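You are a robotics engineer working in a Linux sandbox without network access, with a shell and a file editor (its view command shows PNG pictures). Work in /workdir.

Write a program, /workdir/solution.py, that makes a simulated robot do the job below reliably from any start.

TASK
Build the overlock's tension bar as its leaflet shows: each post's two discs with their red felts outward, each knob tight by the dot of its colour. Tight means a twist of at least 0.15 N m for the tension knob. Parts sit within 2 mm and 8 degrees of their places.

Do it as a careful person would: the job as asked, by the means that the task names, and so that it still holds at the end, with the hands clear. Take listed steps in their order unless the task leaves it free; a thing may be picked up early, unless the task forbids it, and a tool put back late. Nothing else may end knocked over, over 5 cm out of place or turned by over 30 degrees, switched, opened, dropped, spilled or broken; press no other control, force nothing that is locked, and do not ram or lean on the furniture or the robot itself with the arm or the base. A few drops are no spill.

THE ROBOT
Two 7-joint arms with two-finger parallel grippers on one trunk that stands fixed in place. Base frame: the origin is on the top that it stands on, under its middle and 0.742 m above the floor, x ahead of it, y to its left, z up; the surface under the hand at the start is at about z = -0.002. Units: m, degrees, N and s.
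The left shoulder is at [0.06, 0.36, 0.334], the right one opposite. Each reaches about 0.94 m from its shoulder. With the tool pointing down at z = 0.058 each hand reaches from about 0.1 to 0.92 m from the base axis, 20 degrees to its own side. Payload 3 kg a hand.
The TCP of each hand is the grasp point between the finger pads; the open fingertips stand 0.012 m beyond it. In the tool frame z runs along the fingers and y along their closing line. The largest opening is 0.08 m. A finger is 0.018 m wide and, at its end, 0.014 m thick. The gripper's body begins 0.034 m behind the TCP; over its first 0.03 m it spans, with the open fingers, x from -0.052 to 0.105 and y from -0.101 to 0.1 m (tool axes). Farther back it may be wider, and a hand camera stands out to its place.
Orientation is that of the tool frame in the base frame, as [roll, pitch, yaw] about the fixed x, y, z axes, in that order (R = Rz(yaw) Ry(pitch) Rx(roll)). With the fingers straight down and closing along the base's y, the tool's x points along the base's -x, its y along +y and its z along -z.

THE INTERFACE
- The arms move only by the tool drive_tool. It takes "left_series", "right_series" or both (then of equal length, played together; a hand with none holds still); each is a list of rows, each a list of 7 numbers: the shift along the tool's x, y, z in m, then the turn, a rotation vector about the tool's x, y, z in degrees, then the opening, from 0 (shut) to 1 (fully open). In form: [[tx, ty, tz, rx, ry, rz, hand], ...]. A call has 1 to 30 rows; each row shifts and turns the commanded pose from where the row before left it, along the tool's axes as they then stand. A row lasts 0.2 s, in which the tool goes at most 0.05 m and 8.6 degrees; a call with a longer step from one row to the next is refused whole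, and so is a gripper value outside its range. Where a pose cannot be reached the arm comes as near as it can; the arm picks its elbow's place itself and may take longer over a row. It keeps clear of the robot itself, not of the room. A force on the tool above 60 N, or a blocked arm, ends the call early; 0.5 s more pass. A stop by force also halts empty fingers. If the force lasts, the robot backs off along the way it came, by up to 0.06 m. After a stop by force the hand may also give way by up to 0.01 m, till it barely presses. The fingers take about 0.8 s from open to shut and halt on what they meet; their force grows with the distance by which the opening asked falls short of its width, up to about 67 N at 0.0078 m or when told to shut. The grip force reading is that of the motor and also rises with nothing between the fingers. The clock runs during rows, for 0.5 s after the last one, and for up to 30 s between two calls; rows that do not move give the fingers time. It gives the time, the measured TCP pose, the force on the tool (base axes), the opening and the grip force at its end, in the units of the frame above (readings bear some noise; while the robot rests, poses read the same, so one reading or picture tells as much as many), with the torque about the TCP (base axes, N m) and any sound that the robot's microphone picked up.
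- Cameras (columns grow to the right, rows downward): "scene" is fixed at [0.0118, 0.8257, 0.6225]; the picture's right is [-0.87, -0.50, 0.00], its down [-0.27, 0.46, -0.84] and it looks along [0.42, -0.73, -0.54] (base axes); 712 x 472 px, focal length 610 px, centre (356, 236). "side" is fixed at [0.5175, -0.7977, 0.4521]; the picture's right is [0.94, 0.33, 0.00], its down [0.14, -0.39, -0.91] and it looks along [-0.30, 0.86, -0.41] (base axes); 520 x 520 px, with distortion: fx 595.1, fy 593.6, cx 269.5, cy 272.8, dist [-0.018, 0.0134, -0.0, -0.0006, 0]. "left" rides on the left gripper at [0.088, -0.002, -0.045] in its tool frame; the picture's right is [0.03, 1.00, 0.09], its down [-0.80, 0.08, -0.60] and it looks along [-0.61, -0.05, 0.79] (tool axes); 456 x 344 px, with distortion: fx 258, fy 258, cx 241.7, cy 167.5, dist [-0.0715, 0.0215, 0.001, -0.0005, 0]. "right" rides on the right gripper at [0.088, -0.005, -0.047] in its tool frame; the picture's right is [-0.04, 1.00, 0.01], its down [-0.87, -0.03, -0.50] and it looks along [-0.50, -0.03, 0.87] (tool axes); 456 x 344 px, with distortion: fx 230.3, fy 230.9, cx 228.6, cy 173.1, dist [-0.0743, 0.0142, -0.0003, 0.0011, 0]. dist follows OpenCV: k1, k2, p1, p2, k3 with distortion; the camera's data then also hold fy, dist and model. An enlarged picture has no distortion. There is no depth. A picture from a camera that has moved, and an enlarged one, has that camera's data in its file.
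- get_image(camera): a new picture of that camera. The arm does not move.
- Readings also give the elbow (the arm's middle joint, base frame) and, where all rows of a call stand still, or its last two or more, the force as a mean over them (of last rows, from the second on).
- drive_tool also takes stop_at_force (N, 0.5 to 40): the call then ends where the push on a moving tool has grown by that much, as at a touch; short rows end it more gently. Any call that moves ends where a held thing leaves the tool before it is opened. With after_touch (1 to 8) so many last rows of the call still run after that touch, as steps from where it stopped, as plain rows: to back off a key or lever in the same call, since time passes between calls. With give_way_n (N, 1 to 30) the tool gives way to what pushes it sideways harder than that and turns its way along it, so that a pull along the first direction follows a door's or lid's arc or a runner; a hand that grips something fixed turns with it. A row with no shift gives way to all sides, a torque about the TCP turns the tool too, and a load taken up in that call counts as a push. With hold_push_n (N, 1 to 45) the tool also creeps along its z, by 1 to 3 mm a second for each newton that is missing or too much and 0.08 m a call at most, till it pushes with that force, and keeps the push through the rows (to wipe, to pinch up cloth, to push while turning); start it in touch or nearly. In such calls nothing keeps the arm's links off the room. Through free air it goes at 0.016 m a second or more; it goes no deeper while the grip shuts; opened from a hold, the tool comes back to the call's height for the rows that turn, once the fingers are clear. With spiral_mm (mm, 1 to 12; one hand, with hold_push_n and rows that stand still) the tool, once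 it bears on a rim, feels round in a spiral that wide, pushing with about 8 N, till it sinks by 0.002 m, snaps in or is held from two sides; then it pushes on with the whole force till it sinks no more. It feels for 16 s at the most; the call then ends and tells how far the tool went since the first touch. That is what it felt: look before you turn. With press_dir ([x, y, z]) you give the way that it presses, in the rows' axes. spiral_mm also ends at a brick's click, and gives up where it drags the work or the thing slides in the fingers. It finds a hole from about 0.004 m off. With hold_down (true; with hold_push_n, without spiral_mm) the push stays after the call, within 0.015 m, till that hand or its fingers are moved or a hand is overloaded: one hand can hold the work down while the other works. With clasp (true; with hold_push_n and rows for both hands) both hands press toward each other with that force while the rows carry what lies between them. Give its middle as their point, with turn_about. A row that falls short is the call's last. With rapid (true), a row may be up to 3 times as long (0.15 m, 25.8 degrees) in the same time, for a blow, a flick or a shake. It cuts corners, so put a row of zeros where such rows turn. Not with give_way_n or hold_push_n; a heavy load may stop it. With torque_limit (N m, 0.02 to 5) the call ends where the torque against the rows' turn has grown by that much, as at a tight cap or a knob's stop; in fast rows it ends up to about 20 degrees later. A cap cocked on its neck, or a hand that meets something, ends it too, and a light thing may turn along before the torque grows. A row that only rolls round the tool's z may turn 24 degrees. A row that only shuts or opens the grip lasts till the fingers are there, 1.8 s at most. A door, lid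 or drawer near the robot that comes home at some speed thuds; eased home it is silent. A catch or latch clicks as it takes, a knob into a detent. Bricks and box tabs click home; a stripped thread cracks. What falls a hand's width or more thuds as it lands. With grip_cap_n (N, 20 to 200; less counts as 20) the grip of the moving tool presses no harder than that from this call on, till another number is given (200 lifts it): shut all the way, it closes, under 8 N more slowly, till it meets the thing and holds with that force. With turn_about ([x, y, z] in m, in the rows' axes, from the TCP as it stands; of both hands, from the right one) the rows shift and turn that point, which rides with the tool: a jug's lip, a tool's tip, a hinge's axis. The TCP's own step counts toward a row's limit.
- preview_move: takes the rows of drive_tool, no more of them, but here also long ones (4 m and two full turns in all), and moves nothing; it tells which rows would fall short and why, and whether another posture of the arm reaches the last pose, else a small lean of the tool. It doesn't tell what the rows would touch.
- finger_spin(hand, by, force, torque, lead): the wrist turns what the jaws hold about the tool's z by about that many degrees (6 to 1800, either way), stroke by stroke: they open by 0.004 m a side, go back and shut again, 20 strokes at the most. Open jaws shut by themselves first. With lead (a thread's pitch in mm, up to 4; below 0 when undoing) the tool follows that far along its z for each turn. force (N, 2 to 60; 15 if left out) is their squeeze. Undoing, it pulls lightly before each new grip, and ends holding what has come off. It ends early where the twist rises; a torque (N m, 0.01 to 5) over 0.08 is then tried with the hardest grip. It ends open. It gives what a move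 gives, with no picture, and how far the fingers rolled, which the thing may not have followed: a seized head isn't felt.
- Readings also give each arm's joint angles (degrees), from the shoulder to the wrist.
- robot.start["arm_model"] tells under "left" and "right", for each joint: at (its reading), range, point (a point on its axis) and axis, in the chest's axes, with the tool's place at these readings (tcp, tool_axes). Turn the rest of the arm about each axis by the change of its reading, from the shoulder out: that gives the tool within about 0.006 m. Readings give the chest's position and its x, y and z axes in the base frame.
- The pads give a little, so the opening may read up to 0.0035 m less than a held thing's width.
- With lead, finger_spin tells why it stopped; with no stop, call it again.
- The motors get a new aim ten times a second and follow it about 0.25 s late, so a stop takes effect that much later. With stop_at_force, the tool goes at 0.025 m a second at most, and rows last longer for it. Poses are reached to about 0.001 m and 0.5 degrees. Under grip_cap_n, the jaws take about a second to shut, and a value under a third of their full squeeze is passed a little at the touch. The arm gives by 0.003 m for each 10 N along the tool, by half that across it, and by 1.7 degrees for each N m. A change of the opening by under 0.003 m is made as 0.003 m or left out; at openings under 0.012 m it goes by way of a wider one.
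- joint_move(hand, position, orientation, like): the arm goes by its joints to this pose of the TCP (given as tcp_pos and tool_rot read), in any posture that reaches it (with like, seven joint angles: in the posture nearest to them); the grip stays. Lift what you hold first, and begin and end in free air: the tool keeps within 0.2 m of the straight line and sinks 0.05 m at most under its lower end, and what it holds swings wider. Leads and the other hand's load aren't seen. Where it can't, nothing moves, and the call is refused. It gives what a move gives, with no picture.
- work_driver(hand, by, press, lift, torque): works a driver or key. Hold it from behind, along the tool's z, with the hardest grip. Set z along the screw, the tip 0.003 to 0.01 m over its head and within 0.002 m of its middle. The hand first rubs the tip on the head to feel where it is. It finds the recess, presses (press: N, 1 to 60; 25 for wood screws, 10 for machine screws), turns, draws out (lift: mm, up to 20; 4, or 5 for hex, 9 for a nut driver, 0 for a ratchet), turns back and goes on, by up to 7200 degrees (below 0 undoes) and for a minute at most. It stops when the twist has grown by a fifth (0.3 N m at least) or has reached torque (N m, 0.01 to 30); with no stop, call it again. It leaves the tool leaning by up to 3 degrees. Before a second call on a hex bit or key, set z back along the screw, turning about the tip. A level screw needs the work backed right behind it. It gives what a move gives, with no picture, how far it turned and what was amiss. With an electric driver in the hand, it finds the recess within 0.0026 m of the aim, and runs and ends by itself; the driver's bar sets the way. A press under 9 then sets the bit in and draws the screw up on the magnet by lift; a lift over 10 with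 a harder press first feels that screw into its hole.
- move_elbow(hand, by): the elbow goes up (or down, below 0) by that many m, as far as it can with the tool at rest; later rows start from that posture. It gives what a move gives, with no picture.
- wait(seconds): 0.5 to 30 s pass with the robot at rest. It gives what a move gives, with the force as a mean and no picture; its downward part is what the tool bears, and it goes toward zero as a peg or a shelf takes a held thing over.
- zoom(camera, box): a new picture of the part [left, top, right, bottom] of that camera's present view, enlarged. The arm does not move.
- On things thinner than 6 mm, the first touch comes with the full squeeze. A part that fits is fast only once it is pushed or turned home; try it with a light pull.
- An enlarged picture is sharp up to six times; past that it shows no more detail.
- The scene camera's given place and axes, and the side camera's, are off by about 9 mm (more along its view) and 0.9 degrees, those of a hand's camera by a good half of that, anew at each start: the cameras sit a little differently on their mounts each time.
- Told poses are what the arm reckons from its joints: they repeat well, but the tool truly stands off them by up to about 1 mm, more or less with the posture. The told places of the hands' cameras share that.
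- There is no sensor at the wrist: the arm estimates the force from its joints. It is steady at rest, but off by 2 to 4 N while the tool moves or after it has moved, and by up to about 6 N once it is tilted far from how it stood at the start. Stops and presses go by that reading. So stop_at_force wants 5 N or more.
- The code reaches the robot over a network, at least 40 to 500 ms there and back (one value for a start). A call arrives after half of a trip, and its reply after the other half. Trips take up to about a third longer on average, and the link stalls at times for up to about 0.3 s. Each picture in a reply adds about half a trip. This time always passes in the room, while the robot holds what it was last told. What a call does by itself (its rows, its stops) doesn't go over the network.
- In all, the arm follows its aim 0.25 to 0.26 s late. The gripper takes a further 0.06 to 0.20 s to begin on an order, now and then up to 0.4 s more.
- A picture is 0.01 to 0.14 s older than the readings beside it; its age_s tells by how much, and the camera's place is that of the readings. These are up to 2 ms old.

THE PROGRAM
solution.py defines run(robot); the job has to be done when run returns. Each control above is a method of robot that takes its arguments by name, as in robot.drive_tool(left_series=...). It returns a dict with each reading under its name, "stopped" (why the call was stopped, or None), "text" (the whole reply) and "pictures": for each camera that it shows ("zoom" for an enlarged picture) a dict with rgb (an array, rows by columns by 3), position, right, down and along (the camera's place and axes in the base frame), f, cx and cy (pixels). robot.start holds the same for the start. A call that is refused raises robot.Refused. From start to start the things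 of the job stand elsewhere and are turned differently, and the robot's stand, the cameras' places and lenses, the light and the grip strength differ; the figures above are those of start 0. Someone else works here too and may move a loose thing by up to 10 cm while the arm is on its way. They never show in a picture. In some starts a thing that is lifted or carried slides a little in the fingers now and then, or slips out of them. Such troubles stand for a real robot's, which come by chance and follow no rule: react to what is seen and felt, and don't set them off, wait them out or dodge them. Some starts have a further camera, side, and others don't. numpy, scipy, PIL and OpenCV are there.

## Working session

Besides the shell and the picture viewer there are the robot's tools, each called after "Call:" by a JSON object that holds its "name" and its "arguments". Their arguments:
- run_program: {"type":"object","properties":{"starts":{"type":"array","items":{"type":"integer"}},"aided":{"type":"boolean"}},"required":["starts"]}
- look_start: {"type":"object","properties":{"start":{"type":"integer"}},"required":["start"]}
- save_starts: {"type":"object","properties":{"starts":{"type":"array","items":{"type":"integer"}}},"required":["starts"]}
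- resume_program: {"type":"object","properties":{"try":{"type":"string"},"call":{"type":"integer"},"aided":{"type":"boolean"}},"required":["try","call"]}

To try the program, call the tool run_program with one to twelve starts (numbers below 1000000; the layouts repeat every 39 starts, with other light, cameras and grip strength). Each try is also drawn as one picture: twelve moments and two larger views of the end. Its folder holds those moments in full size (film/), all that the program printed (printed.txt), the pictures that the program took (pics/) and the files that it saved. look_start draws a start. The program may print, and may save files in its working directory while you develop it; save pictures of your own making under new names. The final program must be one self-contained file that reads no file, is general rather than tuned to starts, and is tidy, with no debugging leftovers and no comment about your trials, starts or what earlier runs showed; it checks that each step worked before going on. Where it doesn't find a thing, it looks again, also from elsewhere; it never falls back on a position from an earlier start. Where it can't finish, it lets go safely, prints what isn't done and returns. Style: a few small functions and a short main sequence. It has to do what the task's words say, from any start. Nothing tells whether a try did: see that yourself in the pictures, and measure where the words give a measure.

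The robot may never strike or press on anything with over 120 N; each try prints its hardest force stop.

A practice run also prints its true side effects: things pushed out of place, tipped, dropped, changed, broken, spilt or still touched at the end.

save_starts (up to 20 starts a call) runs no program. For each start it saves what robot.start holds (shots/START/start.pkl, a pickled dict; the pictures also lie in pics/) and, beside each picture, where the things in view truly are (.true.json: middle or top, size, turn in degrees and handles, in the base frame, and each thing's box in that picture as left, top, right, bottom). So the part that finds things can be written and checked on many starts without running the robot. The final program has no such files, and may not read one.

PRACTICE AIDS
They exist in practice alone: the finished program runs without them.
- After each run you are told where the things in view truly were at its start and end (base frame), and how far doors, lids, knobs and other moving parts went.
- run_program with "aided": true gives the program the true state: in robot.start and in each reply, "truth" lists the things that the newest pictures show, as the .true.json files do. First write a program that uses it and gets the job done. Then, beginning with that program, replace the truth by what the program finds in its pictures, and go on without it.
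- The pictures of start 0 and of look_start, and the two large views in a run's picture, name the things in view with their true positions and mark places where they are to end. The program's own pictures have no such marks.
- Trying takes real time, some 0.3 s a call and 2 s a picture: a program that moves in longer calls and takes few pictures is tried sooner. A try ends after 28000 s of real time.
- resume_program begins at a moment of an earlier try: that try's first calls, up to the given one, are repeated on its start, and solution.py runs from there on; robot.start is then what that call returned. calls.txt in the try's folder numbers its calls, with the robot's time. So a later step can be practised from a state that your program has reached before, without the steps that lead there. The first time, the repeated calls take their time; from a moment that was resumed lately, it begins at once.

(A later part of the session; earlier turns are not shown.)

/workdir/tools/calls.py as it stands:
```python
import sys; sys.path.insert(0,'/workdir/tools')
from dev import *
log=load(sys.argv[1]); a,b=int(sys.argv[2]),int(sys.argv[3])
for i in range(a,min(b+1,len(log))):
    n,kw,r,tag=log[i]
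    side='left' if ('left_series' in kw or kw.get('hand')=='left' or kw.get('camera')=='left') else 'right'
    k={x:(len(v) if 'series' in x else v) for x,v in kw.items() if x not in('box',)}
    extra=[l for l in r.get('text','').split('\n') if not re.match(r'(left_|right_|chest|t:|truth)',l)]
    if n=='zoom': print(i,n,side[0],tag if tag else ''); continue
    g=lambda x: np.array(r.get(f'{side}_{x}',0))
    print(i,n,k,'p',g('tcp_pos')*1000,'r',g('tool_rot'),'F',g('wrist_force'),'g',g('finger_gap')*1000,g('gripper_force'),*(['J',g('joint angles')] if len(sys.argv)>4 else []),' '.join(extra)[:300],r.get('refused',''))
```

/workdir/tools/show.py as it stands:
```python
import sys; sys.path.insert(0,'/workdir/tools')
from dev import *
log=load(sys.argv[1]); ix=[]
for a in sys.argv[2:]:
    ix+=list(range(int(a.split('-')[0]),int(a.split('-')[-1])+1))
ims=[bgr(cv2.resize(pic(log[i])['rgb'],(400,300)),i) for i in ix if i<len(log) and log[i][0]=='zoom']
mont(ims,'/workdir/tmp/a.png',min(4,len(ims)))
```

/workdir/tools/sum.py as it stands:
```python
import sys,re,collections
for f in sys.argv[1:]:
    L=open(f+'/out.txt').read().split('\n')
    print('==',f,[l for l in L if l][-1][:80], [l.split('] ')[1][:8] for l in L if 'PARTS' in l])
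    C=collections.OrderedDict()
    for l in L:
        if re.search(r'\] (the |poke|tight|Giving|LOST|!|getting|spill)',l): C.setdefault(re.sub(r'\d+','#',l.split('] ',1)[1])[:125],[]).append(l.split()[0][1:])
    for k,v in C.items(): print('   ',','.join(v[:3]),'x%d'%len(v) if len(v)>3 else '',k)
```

Call:
{"name": "run_program", "arguments": {"starts": [53,57,86,78,80,42,44,45,40,48,52,56], "aided": true}}

```text
start 53: the program ran to its end; ended at 1752 s after 749 calls; force stops 0; side effects: none; picture: runs/038_start53/film.png
truly, at the start (base frame, m): tension bar middle [0.217, -0.094, 0.028], turned -179.0 degrees; tension disc middle [0.203, 0.346, 0.017], turned 71.0 degrees; tension disc middle [0.293, 0.343, 0.017], turned -81.0 degrees; needle spring middle [0.168, -0.209, 0.014], turned -138.0 degrees; tension disc middle [0.291, 0.291, 0.017], turned -107.0 degrees; tension disc middle [0.201, 0.294, 0.017], turned -103.0 degrees; needle spring middle [0.197, -0.232, 0.014], turned -74.0 degrees; tension disc middle [0.199, 0.242, 0.017], turned 77.0 degrees; tension disc middle [0.289, 0.239, 0.017], turned -64.0 degrees; looper spring middle [0.321, -0.187, 0.014], turned 151.0 degrees; tension disc middle [0.288, 0.187, 0.017], turned -96.0 degrees; tension disc middle [0.197, 0.19, 0.017], turned -95.0 degrees; looper spring middle [0.297, -0.25, 0.014], turned 11.0 degrees; tension knob middle [0.357, -0.23, 0.015], turned 40.0 degrees; tension knob middle [0.282, -0.213, 0.015], turned -133.0 degrees; tension knob middle [0.309, -0.349, 0.015], turned 134.0 degrees
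truly, at the end (base frame, m): tension bar middle [0.232, -0.091, 0.028], turned 179.0 degrees; tension disc middle [0.262, -0.095, 0.03], turned 126.0 degrees; tension disc middle [0.324, -0.097, 0.034], turned -114.0 degrees; needle spring middle [0.262, -0.095, 0.044], turned -117.0 degrees; tension disc middle [0.324, -0.096, 0.03], turned -138.0 degrees; tension disc middle [0.138, -0.092, 0.034], turned -129.0 degrees; needle spring middle [0.325, -0.096, 0.044], turned -1.0 degrees; tension disc middle [0.138, -0.091, 0.03], turned 75.0 degrees; tension disc middle [0.262, -0.095, 0.034], turned -95.0 degrees; looper spring middle [0.2, -0.093, 0.044], turned 156.0 degrees; tension disc middle [0.2, -0.093, 0.03], turned 38.0 degrees; tension disc middle [0.2, -0.093, 0.034], turned 66.0 degrees; looper spring middle [0.138, -0.092, 0.044], turned -131.0 degrees; tension knob middle [0.325, -0.096, 0.061], turned -169.0 degrees; tension knob middle [0.263, -0.095, 0.061], turned 1.0 degrees; tension knob middle [0.201, -0.093, 0.061], turned -108.0 degrees
real 2931 s [749 1752s] DONE

start 57: the program ran to its end; ended at 1734 s after 734 calls; force stops 0; side effects: none; picture: runs/038_start57/film.png
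truly, at the start (base frame, m): tension bar middle [0.289, 0.063, 0.028], turned -175.0 degrees; tension disc middle [0.303, 0.422, 0.017], turned 108.0 degrees; tension disc middle [0.393, 0.424, 0.017], turned 87.0 degrees; needle spring middle [0.439, -0.173, 0.006], turned 50.0 degrees; tension disc middle [0.394, 0.373, 0.017], turned -95.0 degrees; tension disc middle [0.304, 0.37, 0.017], turned -90.0 degrees; needle spring middle [0.437, -0.271, 0.006], turned 102.0 degrees; tension disc middle [0.305, 0.319, 0.017], turned -88.0 degrees; tension disc middle [0.395, 0.32, 0.017], turned 118.0 degrees; looper spring middle [0.391, -0.21, 0.014], turned 147.0 degrees; tension disc middle [0.397, 0.269, 0.017], turned -80.0 degrees; tension disc middle [0.307, 0.266, 0.017], turned 89.0 degrees; looper spring middle [0.262, -0.156, 0.014], turned 122.0 degrees; tension knob middle [0.353, -0.228, 0.015], turned -146.0 degrees; tension knob middle [0.372, -0.17, 0.015], turned 111.0 degrees; tension knob middle [0.284, -0.35, 0.007], turned -86.0 degrees
truly, at the end (base frame, m): tension bar middle [0.287, 0.059, 0.028], turned -175.0 degrees; tension disc middle [0.38, 0.065, 0.03], turned -107.0 degrees; tension disc middle [0.256, 0.053, 0.034], turned 28.0 degrees; needle spring middle [0.318, 0.059, 0.044], turned 145.0 degrees; tension disc middle [0.256, 0.053, 0.03], turned -135.0 degrees; tension disc middle [0.379, 0.064, 0.034], turned -107.0 degrees; needle spring middle [0.38, 0.064, 0.044], turned -161.0 degrees; tension disc middle [0.195, 0.048, 0.03], turned -62.0 degrees; tension disc middle [0.195, 0.048, 0.034], turned 71.0 degrees; looper spring middle [0.256, 0.053, 0.044], turned -179.0 degrees; tension disc middle [0.318, 0.059,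 0.03], turned -107.0 degrees; tension disc middle [0.318, 0.059, 0.034], turned 65.0 degrees; looper spring middle [0.195, 0.048, 0.044], turned 164.0 degrees; tension knob middle [0.38, 0.065, 0.061], turned -30.0 degrees; tension knob middle [0.318, 0.059, 0.061], turned -137.0 degrees; tension knob middle [0.256, 0.053, 0.061], turned 51.0 degrees
real 2862 s [734 1734s] DONE

start 86: the program ran to its end; ended at 875 s after 841 calls; force stops 0; side effects: none; picture: runs/038_start86/film.png
truly, at the start (base frame, m): tension bar middle [0.211, 0.11, 0.027], turned -82.0 degrees; tension disc middle [0.216, 0.483, 0.015], turned 68.0 degrees; tension disc middle [0.303, 0.465, 0.015], turned -105.0 degrees; needle spring middle [0.264, -0.286, 0.012], turned -75.0 degrees; tension disc middle [0.293, 0.414, 0.015], turned 83.0 degrees; tension disc middle [0.205, 0.432, 0.015], turned 94.0 degrees; needle spring middle [0.361, -0.248, 0.012], turned 161.0 degrees; tension disc middle [0.194, 0.381, 0.015], turned -110.0 degrees; tension disc middle [0.282, 0.363, 0.015], turned 83.0 degrees; looper spring middle [0.263, -0.204, 0.012], turned 105.0 degrees; tension disc middle [0.271, 0.311, 0.015], turned -128.0 degrees; tension disc middle [0.183, 0.33, 0.015], turned 69.0 degrees; looper spring middle [0.258, -0.143, 0.012], turned 63.0 degrees; tension knob middle [0.435, -0.24, 0.014], turned 141.0 degrees; tension knob middle [0.441, -0.097, 0.006], turned -89.0 degrees; tension knob middle [0.424, -0.284, 0.014], turned 87.0 degrees
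truly, at the end (base frame, m): tension bar middle [0.211, 0.11, 0.027], turned -82.0 degrees; tension disc middle [0.209, 0.141, 0.028], turned 45.0 degrees; tension disc middle [0.21, 0.141, 0.032], turned -103.0 degrees; needle spring middle [0.264, -0.286, 0.012], turned -75.0 degrees; tension disc middle [0.201, 0.203, 0.028], turned -166.0 degrees; tension disc middle [0.218, 0.079, 0.032], turned 76.0 degrees; needle spring middle [0.361, -0.248, 0.012], turned 161.0 degrees; tension disc middle [0.218, 0.079, 0.028], turned -89.0 degrees; tension disc middle [0.202, 0.202, 0.032], turned 168.0 degrees; looper spring middle [0.263, -0.204, 0.012], turned 105.0 degrees; tension disc middle [0.226, 0.019, 0.028], turned -60.0 degrees; tension disc middle [0.183, 0.33, 0.015], turned 69.0 degrees; looper spring middle [0.258, -0.143, 0.012], turned 63.0 degrees; tension knob middle [0.435, -0.24, 0.014], turned 141.0 degrees; tension knob middle [0.441, -0.097, 0.006], turned -89.0 degrees; tension knob middle [0.424, -0.284, 0.014], turned 87.0 degrees
real 985 s [841 874s] FAILED

start 78: the program ran to its end; ended at 1454 s after 695 calls; force stops 0; side effects: none; picture: runs/038_start78/film.png
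truly, at the start (base frame, m): tension bar middle [0.214, 0.026, 0.028], turned 81.0 degrees; tension disc middle [0.351, -0.134, 0.017], turned -83.0 degrees; tension disc middle [0.44, -0.117, 0.017], turned 107.0 degrees; needle spring middle [0.391, 0.361, 0.014], turned -153.0 degrees; tension disc middle [0.449, -0.168, 0.017], turned -70.0 degrees; tension disc middle [0.361, -0.185, 0.017], turned 99.0 degrees; needle spring middle [0.234, 0.327, 0.014], turned 43.0 degrees; tension disc middle [0.371, -0.237, 0.017], turned -80.0 degrees; tension disc middle [0.46, -0.219, 0.017], turned -91.0 degrees; looper spring middle [0.227, 0.255, 0.014], turned -56.0 degrees; tension disc middle [0.469, -0.27, 0.017], turned 97.0 degrees; tension disc middle [0.381, -0.287, 0.017], turned -86.0 degrees; looper spring middle [0.455, -0.312, 0.006], turned 19.0 degrees; tension knob middle [0.34, 0.347, 0.015], turned -105.0 degrees; tension knob middle [0.356, 0.299, 0.015], turned 167.0 degrees; tension knob middle [0.282, 0.378, 0.015], turned 3.0 degrees
truly, at the end (base frame, m): tension bar middle [0.213, 0.024, 0.028], turned 79.0 degrees; tension disc middle [0.193, -0.067, 0.029], turned -169.0 degrees; tension disc middle [0.216, 0.055, 0.033], turned -144.0 degrees; needle spring middle [0.193, -0.067, 0.043], turned 31.0 degrees; tension disc middle [0.227, 0.115, 0.029], turned 24.0 degrees; tension disc middle [0.193, -0.067, 0.033], turned 11.0 degrees; needle spring middle [0.204, -0.006, 0.043], turned 55.0 degrees; tension disc middle [0.205, -0.006, 0.029], turned -170.0 degrees; tension disc middle [0.227, 0.116, 0.033], turned 33.0 degrees; looper spring middle [0.227, 0.116, 0.043], turned -32.0 degrees; tension disc middle [0.216, 0.055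, 0.029], turned -154.0 degrees; tension disc middle [0.205, -0.006, 0.033], turned 21.0 degrees; looper spring middle [0.215, 0.055, 0.043], turned 145.0 degrees; tension knob middle [0.193, -0.067, 0.061], turned 7.0 degrees; tension knob middle [0.204, -0.006, 0.061], turned -36.0 degrees; tension knob middle [0.216, 0.055, 0.061], turned 166.0 degrees
real 2391 s [695 1454s] DONE

start 80: the program ran to its end; ended at 1526 s after 695 calls; force stops 1, the hardest at 60 N; side effects: none; picture: runs/038_start80/film.png
truly, at the start (base frame, m): tension bar middle [0.264, 0.065, 0.024], turned -10.0 degrees; tension disc middle [0.347, -0.141, 0.013], turned -69.0 degrees; tension disc middle [0.432, -0.114, 0.013], turned -78.0 degrees; needle spring middle [0.3, 0.398, 0.01], turned 50.0 degrees; tension disc middle [0.449, -0.163, 0.013], turned 121.0 degrees; tension disc middle [0.363, -0.191, 0.013], turned -68.0 degrees; needle spring middle [0.249, 0.416, 0.01], turned -152.0 degrees; tension disc middle [0.379, -0.24, 0.013], turned 113.0 degrees; tension disc middle [0.465, -0.212, 0.013], turned -71.0 degrees; looper spring middle [0.238, 0.262, 0.01], turned 171.0 degrees; tension disc middle [0.481, -0.262, 0.013], turned 103.0 degrees; tension disc middle [0.396, -0.29, 0.013], turned 128.0 degrees; looper spring middle [0.198, 0.292, 0.01], turned -159.0 degrees; tension knob middle [0.251, 0.369, 0.011], turned -5.0 degrees; tension knob middle [0.294, 0.453, 0.011], turned -43.0 degrees; tension knob middle [0.468, -0.286, 0.011], turned 119.0 degrees
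truly, at the end (base frame, m): tension bar middle [0.263, 0.063, 0.024], turned -10.0 degrees; tension disc middle [0.172, 0.082, 0.026], turned -78.0 degrees; tension disc middle [0.355, 0.05, 0.03], turned -77.0 degrees; needle spring middle [0.233, 0.071, 0.04], turned 130.0 degrees; tension disc middle [0.355, 0.051, 0.026], turned 126.0 degrees; tension disc middle [0.172, 0.082, 0.03], turned -63.0 degrees; needle spring middle [0.172, 0.082, 0.04], turned 57.0 degrees; tension disc middle [0.233, 0.071, 0.026], turned 148.0 degrees; tension disc middle [0.233, 0.071, 0.03], turned -51.0 degrees; looper spring middle [0.355, 0.05, 0.04], turned 103.0 degrees; tension disc middle [0.294, 0.06, 0.026], turned 123.0 degrees; tension disc middle [0.294, 0.061, 0.03], turned 148.0 degrees; looper spring middle [0.294, 0.061, 0.04], turned 146.0 degrees; tension knob middle [0.172, 0.082, 0.057], turned 20.0 degrees; tension knob middle [0.233, 0.071, 0.057], turned 140.0 degrees; tension knob middle [0.294, 0.061, 0.057], turned -130.0 degrees
real 2405 s [695 1525s] DONE

start 42: the program ran to its end; ended at 1290 s after 694 calls; force stops 0; side effects: none; picture: runs/038_start42/film.png
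truly, at the start (base frame, m): tension bar middle [0.25, 0.09, 0.028], turned 6.0 degrees; tension disc middle [0.352, -0.217, 0.016], turned -91.0 degrees; tension disc middle [0.442, -0.222, 0.016], turned -83.0 degrees; needle spring middle [0.226, 0.269, 0.013], turned -43.0 degrees; tension disc middle [0.439, -0.274, 0.016], turned -99.0 degrees; tension disc middle [0.349, -0.269, 0.016], turned -101.0 degrees; needle spring middle [0.347, 0.314, 0.013], turned -96.0 degrees; tension disc middle [0.346, -0.321, 0.016], turned 85.0 degrees; tension disc middle [0.436, -0.326, 0.016], turned -109.0 degrees; looper spring middle [0.372, 0.178, 0.013], turned -53.0 degrees; tension disc middle [0.433, -0.377, 0.016], turned 90.0 degrees; tension disc middle [0.343, -0.373, 0.016], turned 107.0 degrees; looper spring middle [0.3, -0.418, 0.005], turned 57.0 degrees; tension knob middle [0.409, 0.23, 0.015], turned 148.0 degrees; tension knob middle [0.348, 0.223, 0.015], turned 23.0 degrees; tension knob middle [0.292, 0.281, 0.015], turned 51.0 degrees
truly, at the end (base frame, m): tension bar middle [0.25, 0.089, 0.028], turned 6.0 degrees; tension disc middle [0.157, 0.082, 0.029], turned -81.0 degrees; tension disc middle [0.28, 0.095, 0.033], turned -30.0 degrees; needle spring middle [0.218, 0.088, 0.043], turned -65.0 degrees; tension disc middle [0.28, 0.096, 0.029], turned -62.0 degrees; tension disc middle [0.219, 0.089, 0.033], turned -168.0 degrees; needle spring middle [0.157, 0.082, 0.043], turned -124.0 degrees; tension disc middle [0.219, 0.089, 0.029], turned 60.0 degrees; tension disc middle [0.342, 0.103, 0.033], turned -60.0 degrees; looper spring middle [0.28, 0.095, 0.043], turned -47.0 degrees; tension disc middle [0.342, 0.103, 0.029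], turned 141.0 degrees; tension disc middle [0.157, 0.082, 0.033], turned -6.0 degrees; looper spring middle [0.342, 0.102, 0.043], turned 3.0 degrees; tension knob middle [0.157, 0.082, 0.06], turned -147.0 degrees; tension knob middle [0.219, 0.089, 0.06], turned 107.0 degrees; tension knob middle [0.28, 0.096, 0.061], turned 129.0 degrees
real 2386 s [694 1290s] DONE

start 44: the program ran to its end; ended at 1592 s after 737 calls; force stops 0; side effects: none; picture: runs/038_start44/film.png
truly, at the start (base frame, m): tension bar middle [0.332, 0.037, 0.021], turned -103.0 degrees; tension disc middle [0.252, 0.414, 0.009], turned -72.0 degrees; tension disc middle [0.334, 0.453, 0.009], turned -64.0 degrees; needle spring middle [0.518, -0.069, -0.002], turned -149.0 degrees; tension disc middle [0.356, 0.406, 0.009], turned -81.0 degrees; tension disc middle [0.275, 0.367, 0.009], turned -71.0 degrees; needle spring middle [0.474, -0.283, 0.006], turned 101.0 degrees; tension disc middle [0.297, 0.32, 0.009], turned -73.0 degrees; tension disc middle [0.378, 0.358, 0.009], turned 110.0 degrees; looper spring middle [0.343, -0.3, 0.006], turned 76.0 degrees; tension disc middle [0.401, 0.312, 0.009], turned -70.0 degrees; tension disc middle [0.319, 0.273, 0.009], turned 133.0 degrees; looper spring middle [0.433, -0.146, 0.006], turned -114.0 degrees; tension knob middle [0.515, -0.201, 0.008], turned 3.0 degrees; tension knob middle [0.404, -0.197, 0.008], turned 178.0 degrees; tension knob middle [0.444, -0.228, 0.008], turned 63.0 degrees
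truly, at the end (base frame, m): tension bar middle [0.327, 0.038, 0.021], turned -105.0 degrees; tension disc middle [0.354, 0.127, 0.022], turned 98.0 degrees; tension disc middle [0.338, 0.067, 0.026], turned 62.0 degrees; needle spring middle [0.354, 0.127, 0.036], turned 7.0 degrees; tension disc middle [0.321, 0.007, 0.022], turned 7.0 degrees; tension disc middle [0.354, 0.127, 0.026], turned 98.0 degrees; needle spring middle [0.337, 0.067, 0.036], turned -173.0 degrees; tension disc middle [0.338, 0.067, 0.022], turned -37.0 degrees; tension disc middle [0.305, -0.052, 0.026], turned -38.0 degrees; looper spring middle [0.305, -0.052, 0.036], turned 31.0 degrees; tension disc middle [0.305, -0.052, 0.022], turned 142.0 degrees; tension disc middle [0.322, 0.007, 0.026], turned -172.0 degrees; looper spring middle [0.321, 0.007, 0.036], turned -38.0 degrees; tension knob middle [0.354, 0.127, 0.054], turned -155.0 degrees; tension knob middle [0.338, 0.067, 0.054], turned -1.0 degrees; tension knob middle [0.322, 0.007, 0.054], turned -137.0 degrees
real 2654 s [737 1592s] DONE

start 45: the program ran to its end; ended at 1627 s after 656 calls; force stops 0; side effects: none; picture: runs/038_start45/film.png
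truly, at the start (base frame, m): tension bar middle [0.259, -0.081, 0.025], turned -178.0 degrees; tension disc middle [0.38, 0.34, 0.014], turned -111.0 degrees; tension disc middle [0.468, 0.323, 0.014], turned 77.0 degrees; needle spring middle [0.229, -0.217, 0.011], turned 175.0 degrees; tension disc middle [0.459, 0.273, 0.014], turned 86.0 degrees; tension disc middle [0.371, 0.289, 0.014], turned 86.0 degrees; needle spring middle [0.271, -0.395, 0.003], turned -17.0 degrees; tension disc middle [0.362, 0.238, 0.014], turned 76.0 degrees; tension disc middle [0.45, 0.222, 0.014], turned -113.0 degrees; looper spring middle [0.28, -0.276, 0.011], turned 66.0 degrees; tension disc middle [0.441, 0.171, 0.014], turned 58.0 degrees; tension disc middle [0.352, 0.187, 0.014], turned -84.0 degrees; looper spring middle [0.273, -0.316, 0.011], turned 5.0 degrees; tension knob middle [0.34, -0.379, 0.012], turned 136.0 degrees; tension knob middle [0.369, -0.299, 0.012], turned 10.0 degrees; tension knob middle [0.319, -0.204, 0.012], turned 57.0 degrees
truly, at the end (base frame, m): tension bar middle [0.258, -0.077, 0.025], turned -178.0 degrees; tension disc middle [0.288, -0.079, 0.027], turned -154.0 degrees; tension disc middle [0.165, -0.084, 0.031], turned 24.0 degrees; needle spring middle [0.289, -0.079, 0.041], turned -154.0 degrees; tension disc middle [0.227, -0.081, 0.027], turned 60.0 degrees; tension disc middle [0.351, -0.078, 0.031], turned 57.0 degrees; needle spring middle [0.351, -0.077, 0.041], turned -100.0 degrees; tension disc middle [0.351, -0.078, 0.027], turned 67.0 degrees; tension disc middle [0.226, -0.082, 0.031], turned -142.0 degrees; looper spring middle [0.165, -0.084, 0.041], turned 113.0 degrees; tension disc middle [0.165,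 -0.083, 0.027], turned 11.0 degrees; tension disc middle [0.289, -0.08, 0.031], turned -97.0 degrees; looper spring middle [0.227, -0.082, 0.041], turned 22.0 degrees; tension knob middle [0.351, -0.078, 0.058], turned -170.0 degrees; tension knob middle [0.289, -0.079, 0.058], turned -168.0 degrees; tension knob middle [0.227, -0.081, 0.058], turned -164.0 degrees
real 2680 s [656 1626s] DONE

start 40: the program ran to its end; ended at 1512 s after 704 calls; force stops 0; side effects: none; picture: runs/038_start40/film.png
truly, at the start (base frame, m): tension bar middle [0.357, 0.027, 0.025], turned 19.0 degrees; tension disc middle [0.366, -0.109, 0.014], turned 96.0 degrees; tension disc middle [0.454, -0.086, 0.014], turned -69.0 degrees; needle spring middle [0.373, 0.476, 0.011], turned 123.0 degrees; tension disc middle [0.468, -0.137, 0.014], turned 79.0 degrees; tension disc middle [0.38, -0.159, 0.014], turned 97.0 degrees; needle spring middle [0.263, 0.34, 0.011], turned 11.0 degrees; tension disc middle [0.393, -0.209, 0.014], turned -78.0 degrees; tension disc middle [0.481, -0.187, 0.014], turned 88.0 degrees; looper spring middle [0.238, 0.312, 0.011], turned 134.0 degrees; tension disc middle [0.494, -0.237, 0.014], turned -60.0 degrees; tension disc middle [0.406, -0.259, 0.014], turned -85.0 degrees; looper spring middle [0.373, -0.315, 0.003], turned 39.0 degrees; tension knob middle [0.317, 0.403, 0.013], turned -24.0 degrees; tension knob middle [0.428, -0.082, 0.013], turned 36.0 degrees; tension knob middle [0.413, 0.309, 0.013], turned 106.0 degrees
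truly, at the end (base frame, m): tension bar middle [0.355, 0.031, 0.025], turned 17.0 degrees; tension disc middle [0.264, 0.007, 0.027], turned 114.0 degrees; tension disc middle [0.443, 0.06, 0.031], turned -129.0 degrees; needle spring middle [0.324, 0.025, 0.041], turned 48.0 degrees; tension disc middle [0.384, 0.043, 0.027], turned 111.0 degrees; tension disc middle [0.325, 0.025, 0.031], turned 128.0 degrees; needle spring middle [0.265, 0.007, 0.041], turned -62.0 degrees; tension disc middle [0.324, 0.025, 0.027], turned -52.0 degrees; tension disc middle [0.384, 0.043, 0.031], turned 128.0 degrees; looper spring middle [0.443, 0.06, 0.041], turned 105.0 degrees; tension disc middle [0.443, 0.061, 0.027], turned -12.0 degrees; tension disc middle [0.265, 0.007, 0.031], turned -40.0 degrees; looper spring middle [0.384, 0.043, 0.041], turned 83.0 degrees; tension knob middle [0.265, 0.007, 0.058], turned 175.0 degrees; tension knob middle [0.324, 0.025, 0.058], turned 148.0 degrees; tension knob middle [0.383, 0.043, 0.058], turned 130.0 degrees
real 2479 s [704 1512s] DONE

start 48: the program ran to its end; ended at 1462 s after 692 calls; force stops 0; side effects: none; picture: runs/038_start48/film.png
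truly, at the start (base frame, m): tension bar middle [0.266, 0.019, 0.024], turned -26.0 degrees; tension disc middle [0.292, 0.362, 0.013], turned 102.0 degrees; tension disc middle [0.382, 0.367, 0.013], turned -67.0 degrees; needle spring middle [0.493, -0.298, 0.01], turned -23.0 degrees; tension disc middle [0.385, 0.316, 0.013], turned 107.0 degrees; tension disc middle [0.296, 0.31, 0.013], turned -61.0 degrees; needle spring middle [0.35, -0.19, 0.01], turned 29.0 degrees; tension disc middle [0.299, 0.258, 0.013], turned -79.0 degrees; tension disc middle [0.389, 0.264, 0.013], turned 107.0 degrees; looper spring middle [0.407, -0.17, 0.01], turned 35.0 degrees; tension disc middle [0.392, 0.212, 0.013], turned 93.0 degrees; tension disc middle [0.303, 0.206, 0.013], turned -99.0 degrees; looper spring middle [0.333, -0.259, 0.01], turned 165.0 degrees; tension knob middle [0.449, -0.17, 0.011], turned -34.0 degrees; tension knob middle [0.452, -0.304, 0.011], turned 145.0 degrees; tension knob middle [0.479, -0.221, 0.011], turned -42.0 degrees
truly, at the end (base frame, m): tension bar middle [0.266, 0.02, 0.024], turned -25.0 degrees; tension disc middle [0.239, 0.036, 0.026], turned 41.0 degrees; tension disc middle [0.352, -0.017, 0.03], turned -151.0 degrees; needle spring middle [0.239, 0.036, 0.04], turned 12.0 degrees; tension disc middle [0.296, 0.01, 0.026], turned 22.0 degrees; tension disc middle [0.239, 0.036, 0.03], turned -117.0 degrees; needle spring middle [0.183, 0.063, 0.04], turned 19.0 degrees; tension disc middle [0.183, 0.062, 0.026], turned -137.0 degrees; tension disc middle [0.295, 0.01, 0.03], turned 23.0 degrees; looper spring middle [0.295, 0.01, 0.04], turned 55.0 degrees; tension disc middle [0.352, -0.017, 0.026], turned 23.0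 degrees; tension disc middle [0.183, 0.063, 0.03], turned -137.0 degrees; looper spring middle [0.351, -0.017, 0.04], turned 155.0 degrees; tension knob middle [0.183, 0.062, 0.057], turned 65.0 degrees; tension knob middle [0.239, 0.036, 0.057], turned -118.0 degrees; tension knob middle [0.295, 0.01, 0.057], turned 87.0 degrees
real 2277 s [692 1462s] DONE

start 52: the program ran to its end; ended at 1409 s after 699 calls; force stops 0; side effects: none; picture: runs/038_start52/film.png
truly, at the start (base frame, m): tension bar middle [0.288, 0.051, 0.021], turned -137.0 degrees; tension disc middle [0.216, 0.411, 0.009], turned -93.0 degrees; tension disc middle [0.305, 0.423, 0.009], turned 103.0 degrees; needle spring middle [0.316, -0.125, -0.002], turned 17.0 degrees; tension disc middle [0.312, 0.372, 0.009], turned -74.0 degrees; tension disc middle [0.223, 0.36, 0.009], turned -76.0 degrees; needle spring middle [0.492, -0.153, 0.006], turned 15.0 degrees; tension disc middle [0.229, 0.308, 0.009], turned -95.0 degrees; tension disc middle [0.319, 0.32, 0.009], turned -95.0 degrees; looper spring middle [0.364, -0.23, 0.006], turned 27.0 degrees; tension disc middle [0.326, 0.268, 0.009], turned 109.0 degrees; tension disc middle [0.236, 0.256, 0.009], turned 121.0 degrees; looper spring middle [0.49, -0.283, -0.002], turned -158.0 degrees; tension knob middle [0.517, -0.197, 0.008], turned -72.0 degrees; tension knob middle [0.438, -0.086, 0.008], turned 55.0 degrees; tension knob middle [0.487, -0.048, 0.008], turned -58.0 degrees
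truly, at the end (base frame, m): tension bar middle [0.289, 0.054, 0.021], turned -138.0 degrees; tension disc middle [0.268, 0.031, 0.022], turned 39.0 degrees; tension disc middle [0.36, 0.113, 0.026], turned -123.0 degrees; needle spring middle [0.314, 0.072, 0.036], turned 75.0 degrees; tension disc middle [0.222, -0.01, 0.022], turned -77.0 degrees; tension disc middle [0.268, 0.031, 0.026], turned 58.0 degrees; needle spring middle [0.36, 0.113, 0.036], turned 148.0 degrees; tension disc middle [0.314, 0.072, 0.022], turned -68.0 degrees; tension disc middle [0.314, 0.073, 0.026], turned -83.0 degrees; looper spring middle [0.222, -0.011, 0.036], turned 84.0 degrees; tension disc middle [0.36, 0.113, 0.022], turned 121.0 degrees; tension disc middle [0.222, -0.01, 0.026], turned 116.0 degrees; looper spring middle [0.268, 0.031, 0.036], turned -86.0 degrees; tension knob middle [0.36, 0.113, 0.054], turned 117.0 degrees; tension knob middle [0.314, 0.072, 0.054], turned -159.0 degrees; tension knob middle [0.267, 0.031, 0.054], turned 132.0 degrees
real 2362 s [699 1409s] DONE

start 56: the program ran to its end; ended at 1307 s after 769 calls; force stops 0; side effects: none; picture: runs/038_start56/film.png
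truly, at the start (base frame, m): tension bar middle [0.202, 0.03, 0.022], turned 74.0 degrees; tension disc middle [0.244, -0.174, 0.011], turned -91.0 degrees; tension disc middle [0.333, -0.183, 0.011], turned -118.0 degrees; needle spring middle [0.327, 0.355, 0.008], turned -10.0 degrees; tension disc middle [0.329, -0.235, 0.011], turned -106.0 degrees; tension disc middle [0.239, -0.227, 0.011], turned -94.0 degrees; needle spring middle [0.311, -0.169, 0.008], turned -55.0 degrees; tension disc middle [0.234, -0.278, 0.011], turned 108.0 degrees; tension disc middle [0.324, -0.287, 0.011], turned -95.0 degrees; looper spring middle [0.336, 0.298, 0.008], turned -51.0 degrees; tension disc middle [0.319, -0.338, 0.011], turned -106.0 degrees; tension disc middle [0.229, -0.33, 0.011], turned 94.0 degrees; looper spring middle [0.285, 0.265, 0.008], turned 97.0 degrees; tension knob middle [0.401, 0.204, 0.009], turned -8.0 degrees; tension knob middle [0.465, 0.336, 0.009], turned 47.0 degrees; tension knob middle [0.27, -0.379, 0.001], turned 3.0 degrees
truly, at the end (base frame, m): tension bar middle [0.197, 0.032, 0.022], turned 73.0 degrees; tension disc middle [0.204, 0.062, 0.024], turned 6.0 degrees; tension disc middle [0.167, -0.056, 0.028], turned 92.0 degrees; needle spring middle [0.185, 0.003, 0.038], turned 33.0 degrees; tension disc middle [0.185, 0.004, 0.024], turned 177.0 degrees; tension disc middle [0.222, 0.122, 0.028], turned -157.0 degrees; needle spring middle [0.167, -0.055, 0.038], turned -149.0 degrees; tension disc middle [0.222, 0.122, 0.024], turned 49.0 degrees; tension disc middle [0.204, 0.063, 0.028], turned 5.0 degrees; looper spring middle [0.222, 0.122, 0.038], turned 5.0 degrees; tension disc middle [0.167, -0.056, 0.024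], turned 176.0 degrees; tension disc middle [0.185, 0.003, 0.028], turned 61.0 degrees; looper spring middle [0.204, 0.062, 0.038], turned 142.0 degrees; tension knob middle [0.167, -0.056, 0.055], turned -92.0 degrees; tension knob middle [0.185, 0.003, 0.055], turned -32.0 degrees; tension knob middle [0.204, 0.062, 0.055], turned 64.0 degrees
real 2253 s [769 1307s] FAILED
```

```bash
cd /workdir && python3 tools/sum.py runs/038* | cut -c1-170
```

```text
== runs/038_start40 [704 1512s] DONE ['PARTS 16']
    195,207  poke failed #
    590  the bar is drawn back [ #.# -#.#   #.    ]
    596  the bar is drawn back [ #.# -#.#  #.    ]
== runs/038_start42 [694 1290s] DONE ['PARTS 17']
    223,438,446  poke failed #
== runs/038_start44 [737 1592s] DONE ['PARTS 16']
    320,447  poke failed #
    491  the white spring on the blue post: it lies differently
    526  the yellow knob on the yellow post: it lies differently
    638  the green knob on the green post: it lies differently
== runs/038_start45 [656 1626s] DONE ['PARTS 16']
== runs/038_start48 [692 1462s] DONE ['PARTS 17']
    233,245,280  poke failed #
== runs/038_start52 [699 1409s] DONE ['PARTS 16']
    206  poke failed #
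== runs/038_start53 [749 1752s] DONE ['PARTS 16']
    383  poke failed #
    570  tightening the yellow knob: it is not on its post
    583  tightening the yellow knob: the bar is no longer where it was
    737  the bar is drawn back [-#.# -#.#  #.    ]
== runs/038_start56 [769 1307s] FAILED ['PARTS 17']
    676,684,692 x12 tightening the blue knob: it is not on its post
    768  Giving up: tightening the blue knob failed again and again. Not done: tightening the blue knob
== runs/038_start57 [734 1734s] DONE ['PARTS 16']
    237  the lower disc on the blue post: the bar is no longer where it was
    251,262,313 x4 poke failed #
    274  poke failed -#.#
== runs/038_start78 [695 1454s] DONE ['PARTS 16']
    568  the bar is drawn back [ #.# -#.# -#.    ]
== runs/038_start80 [695 1525s] DONE ['PARTS 16']
    261  the upper disc on the red post: the right arm stopped: stopped in row # (right hand): the held thing left the tool; the comma
== runs/038_start86 [841 874s] FAILED ['PARTS 16']
    212  poke failed #
    358,366,429  the upper disc on the blue post: something keeps the fingers from it
    368,486,534 x9 the upper disc on the blue post: no hand can get there
    840  Giving up: the upper disc on the blue post failed again and again. Not done: the upper disc on the blue post, the black sprin
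```

```bash
cd /workdir && awk '{n=substr($1,2)+0} n>=640 && n<=690' runs/038_start56/out.txt | sed 's/  */ /g' | cut -c1-150; python3 tools/calls.py runs/038_start56 660 677 | cut -c1-100
```

```text
[640 1152s] MOUNT blue knob 3 knob
[641 1152s] option right cost 2.3 (best 2.3) reach 0.75 lean 0 room 8.1 [ 0.7505 59.9929 0.0154 135. ]
[643 1155s] seen blue knob [433.16 289.13 8.95] ax [0.4 0.1] 0.96
[645 1157s] seen blue knob [432.99 288.91 8.51] ax [0.6 0.5] 0.96
[645 1157s] part [432.65 289.35 7.99] ax [0.8 0.4] TRUE none
[646 1159s] creep 14 [-0.15 0.05 -0.09]
[647 1161s] creep 0 [-0.15 -0.55 -0.19]
[648 1162s] gap 25.2 [ 52.9 61.6 10.5 69.7 -12.3 49.8 -69.2]
[650 1164s] held [ 0.13 0.15 10.2 ] ax [ 0.4 -0.3] 0.95 on bar [ 317.51 -145.39 24.7 ] ax [ 0.1 -0.3]
[651 1164s] option right cost 0.2 (best 0.2) reach 0.51 lean 0 room 14.6 [ 0.5085 71.1634 0.0706 161.7529]
[655 1168s] bar [-0.9759 0.661 -0.06 ] [194.07 33.26 13.7 ] ax [ 0.1 -0. ] yaw 71.7 0.93
[656 1168s] held [ 0.1 0.15 10.19] ax [0.2 0.1] 0.94 on bar [92.56 -0.49 65.47] ax [-0.4 -0.1]
[657 1169s] creep 9 [-0.18 0.45 -0.03]
[658 1170s] creep 5 [-0.08 -0.75 0.07]
[659 1170s] held [ 0.13 0.15 10.17] ax [0.2 0.2] 0.94 on bar [92.27 -0.21 52.39] ax [-0.1 0.1]
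[660 1172s] creep 2 [-0.05 0.33 -0.11]
[662 1172s] held [ 0.15 0.15 10.17] ax [0.2 0.2] 0.94 on bar [93.28 -0.1 48.09] ax [-0.1 0.1]
[665 1175s] on post blue knob [-3.38 -0.41 47.13] ax [-4.1 1. ] 0.95
[665 1175s] TIGHTEN 3
[666 1175s] option right cost 0.5 (best 0.5) reach 0.51 lean 0 room 18.5 [ 0.5087 71.2687 0.0623 120. ]
[670 1178s] bar [0.1079 0.1719 0.1227] [194.19 33.42 13.85] ax [ 0. -0.] yaw 71.7 1.00
[671 1178s] on post blue knob [-3.47 -0.22 46.87] ax [-3.8 0.7] 0.95
[672 1180s] creep 22 [ 0.22 -0.16 -0.24]
[673 1182s] creep 0 [ 0.02 0.04 -0.14]
[674 1204s] spin right [224.4 118.6 60.1] [ 52. 24.1 16.7 134.9 -18.8 22.7 -35.4] fingers rolled: 180.0 strokes: 2 stopped: the grip shut on nothing
[676 1206s] on post None [-3.04 -0.1 47.39] ax [-0.2 -1.7] 0.37
[676 1206s] tightening the blue knob: it is not on its post
[678 1209s] TIGHTEN 3
[679 1209s] option right cost 0.8 (best 0.8) reach 0.51 lean 0 room 20.6 [ 0.5054 71.2355 0.0625 75. ]
[683 1212s] bar [ 0.198 3.6146 -0.056 ] [193.97 33.5 13.83] ax [0. 0.] yaw 72.0 0.99
[684 1212s] on post None [-0.73 -0.06 48.12] ax [-0.3 -0.3] 0.35
[684 1212s] tightening the blue knob: it is not on its post
[686 1215s] TIGHTEN 3
[687 1215s] option right cost 0.8 (best 0.8) reach 0.51 lean 0 room 12.1 [ 0.5089 71.3453 0.0624 195. ]
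660 drive_tool {'right_series': 2, 'stop_at_force': 8} p [223.1 122.1  73.1] r [179.9  -0.3 -18.3] F
661 drive_tool {'right_series': 2, 'stop_at_force': 6} p [223.3 122.   72. ] r [179.9  -0.3 -18.3] F
662 zoom r 
663 drive_tool {'right_series': 2} p [223.3 122.2  72.1] r [179.9  -0.3 -18.3] F [-0.4  1.   0.7] g 
664 drive_tool {'right_series': 3} p [223.9 121.6  89. ] r [179.9  -0.3 -18.3] F [-1.   0.6 -1.5] g 
665 zoom r 
666 preview_move {'right_series': 9} p 0 r 0 F 0 g 0 0 every row is in reach 
667 drive_tool {'right_series': 9} p [222.9 122.   96.9] r [179.9   0.  -59.7] F [0.4 1.  0.3] g 38.
668 zoom r 
669 zoom r 
670 zoom r 
671 zoom r 
672 drive_tool {'right_series': 5, 'stop_at_force': 8} p [222.7 118.2  84.5] r [179.9   0.  -59.7] F
673 drive_tool {'right_series': 12, 'stop_at_force': 8} p [222.5 118.4  62.6] r [179.9   0.  -59.7] 
674 finger_spin {'hand': 'right', 'by': 720, 'lead': 1.0, 'torque': 0.28} p [224.4 118.6  60.1] r [-
675 drive_tool {'right_series': 2} p [224.4 118.6  60. ] r [-179.6   -0.2  -59.9] F [-0.6  2.5  0.5]
676 zoom r 
677 drive_tool {'right_series': 2} p [224.4 118.6  60.1] r [-179.6   -0.2  -59.9] F [-0.6  2.4  0.5]
```

```bash
cd /workdir && python3 tools/show.py runs/038_start56 653-656 659 662 665 668-671 676 681-684; awk '{n=substr($1,2)+0} n>=560 && n<=640' runs/038_start56/out.txt | grep "bar \[.*yaw\|on post\|TIGHT\|MOUNT" | sed 's/  */ /g' | cut -c1-150
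```

```text
[562 764s] on post red knob [ 0.11 -0.29 47.32] ax [0. 0.1] 0.95
[562 764s] TIGHTEN 1
[570 778s] bar [ 0.2045 0.7292 -0.8363] [195.43 33.54 13.62] ax [ 0. -0.1] yaw 71.8 0.94
[571 778s] on post red knob [-0.14 -0.27 46.75] ax [0.2 0.1] 0.95
[576 827s] on post red knob [ 0.32 -0.11 44.81] ax [0.1 0.1] 0.93
[580 880s] on post red knob [ 0.21 0.28 43.05] ax [0.1 0.1] 0.93
[584 946s] on post red knob [-0.78 -0.26 41.01] ax [0. 0.1] 0.96
[585 948s] MOUNT green knob 2 knob
[609 979s] bar [-0.7843 0.1157 0.201 ] [194.81 33.18 13.76] ax [ 0. -0.1] yaw 71.7 0.91
[619 987s] on post green knob [-0.13 -0.21 46.74] ax [-0.1 0.4] 0.95
[619 987s] TIGHTEN 2
[625 989s] bar [-0.1004 0.4291 0.0138] [194.74 33.57 13.8 ] ax [ 0. -0.] yaw 71.8 0.98
[626 989s] on post green knob [-0.05 -0.25 46.58] ax [0.2 0.3] 0.95
[631 1038s] on post green knob [-0. -0.08 44.66] ax [-0. 0.1] 0.93
[635 1091s] on post green knob [ 0.41 0.38 42.85] ax [-0.1 -0. ] 0.92
[639 1151s] on post green knob [-1.2 -0.71 40.95] ax [ 0.1 -0. ] 0.94
[640 1152s] MOUNT blue knob 3 knob
```

View /workdir/tmp/a.png

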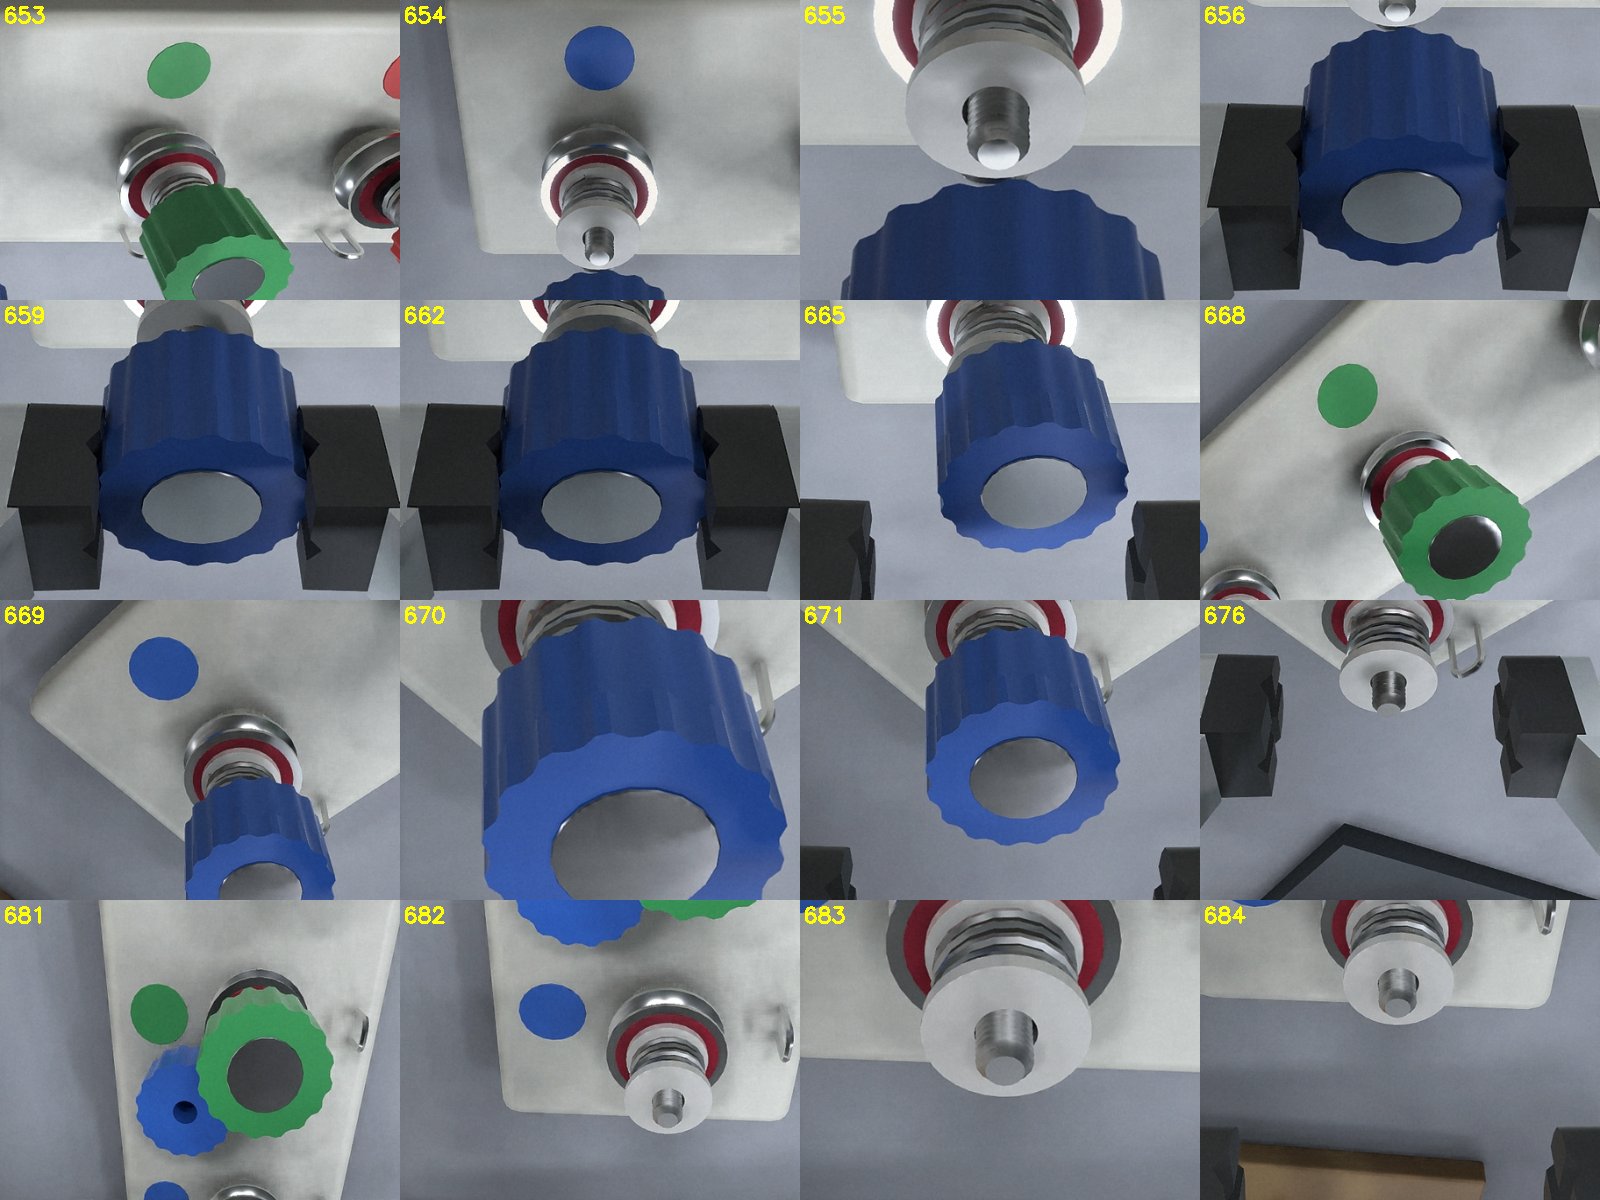

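```bash
cd /workdir && awk '{n=substr($1,2)+0} n>=548 && n<=612' runs/038_start53/out.txt | grep -v creep | sed 's/  */ /g' | cut -c1-170; python3 tools/show.py runs/038_start53 552-583; grep -h "on post .* knob" runs/038*/out.txt runs/036*/out.txt | awk -F'[][]' '{split($4,a," "); split($6,b," "); if (a[3]>46.1 && a[3]<49) printf "%.1f/%.1f\n", sqrt(a[1]^2+a[2]^2), sqrt(b[1]^2+b[2]^2)}' | sort -rn | head -12 | xargs
```

```text
[550 826s] on post yellow knob [-0.2 0.49 46.7 ] ax [-0.1 -0.1] 0.95
[550 826s] TIGHTEN 0
[552 831s] option left cost 0.1 (best 0.1) reach 0.52 lean 0 room 12.4 [ 0.5186 -61.1798 0.0686 -105. ]
[556 838s] bar [ 0.1536 -0.9517 -0.6224] [217. -96.46 19.49] ax [ 0.1 -0.1] yaw -179.2 0.83
[557 838s] on post yellow knob [-0.39 -0.92 47.42] ax [-0.1 -0.2] 0.91
[560 889s] spin left [309.7 -93.2 66.2] [ 4.5 39.7 52.7 128.9 -54.7 38.4 -187.5] fingers rolled: 720.0 strokes: 5
[562 890s] on post yellow knob [ 1.2 -0.02 45.39] ax [ 0.1 -0.2] 0.94
[564 945s] spin left [310.1 -91.7 66.2] [ 2.1 41.6 55.1 128.9 -58. 40.1 -186.2] fingers rolled: 720.0 strokes: 5
[566 947s] on post yellow knob [ 0.7 -2.31 43.53] ax [ 0. -0.3] 0.95
[568 1016s] spin left [307.3 -85.7 61.7] [ 11.9 33.9 44.7 131.2 -48.7 32.7 -117.9] fingers rolled: 674.0 strokes: 5 stopped: the grip shut on nothing
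[570 1017s] on post yellow knob [-2.71 1.35 35.59] ax [ 2.2 -3.7] 0.48
[570 1017s] tightening the yellow knob: it is not on its post
[572 1022s] TIGHTEN 0
[573 1022s] option left cost 0.4 (best 0.4) reach 0.52 lean 0 room 20.6 [ 0.5159 -61.194 0.068 -150. ]
[577 1025s] bar [ 1.1946 -2.5372 0.5326] [216.74 -92.57 19.83] ax [-0. -0.] yaw 178.8 0.22
[583 1033s] bar seen left [ 227.82 -100.81 20.28] ax [0.1 0.1] 0.86
[583 1033s] tightening the yellow knob: the bar is no longer where it was
[585 1039s] TIGHTEN 0
[586 1039s] option left cost 0.2 (best 0.2) reach 0.53 lean 0 room 16.1 [ 0.5314 -60.5958 0.0689 -60. ]
[590 1043s] bar [ 2.366 0.3528 -0.7007] [ 230.15 -100.41 19.65] ax [0. 0.] yaw 178.7 0.74
[591 1043s] on post yellow knob [ 0.35 -0.46 41.11] ax [-0.1 -0.2] 0.92
[594 1066s] spin left [ 323.7 -101.9 62.3] [ 24. 30.9 33.2 128.4 -34.9 29.5 -14.4] fingers rolled: 29.0 strokes: 2 stopped: the twist at the wrist rose to the torque aske
[596 1068s] on post yellow knob [-0.93 0.12 41.37] ax [0. 0.2] 0.94
[597 1070s] MOUNT red knob 1 knob
[598 1070s] option left cost 0.1 (best 0.1) reach 0.61 lean 0 room 15.4 [ 0.6141 -68.7544 0.0218 -135. ]
[600 1073s] seen red knob [ 282.41 -213.12 15.31] ax [-0.1 0. ] 0.96
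[602 1075s] seen red knob [ 282.54 -212.97 15. ] ax [-0. 0.1] 0.95
[602 1075s] part [ 281.96 -213.49 14.43] ax [0.1 0.2] TRUE tension knob 0 [-0. -0.5 -0.6]
[605 1082s] gap 25.0 [ 34.3 47.8 34.9 108. -42.9 38.1 -39.6]
[607 1084s] held [ 0.43 0.18 10.43] ax [0. 0.2] 0.94 on bar [-54.54 112.26 24.79] ax [-0.3 0.1]
[608 1084s] option left cost 0.1 (best 0.1) reach 0.50 lean 0 room 15.1 [ 0.5034 -66.3896 0.0766 -91.2762]
3.5/3.9 3.4/4.2 1.3/0.4 1.2/0.3 1.1/0.3 1.1/0.1 1.0/2.4 1.0/0.2 0.9/0.4 0.9/0.1 0.9/0.1 0.8/0.6
```

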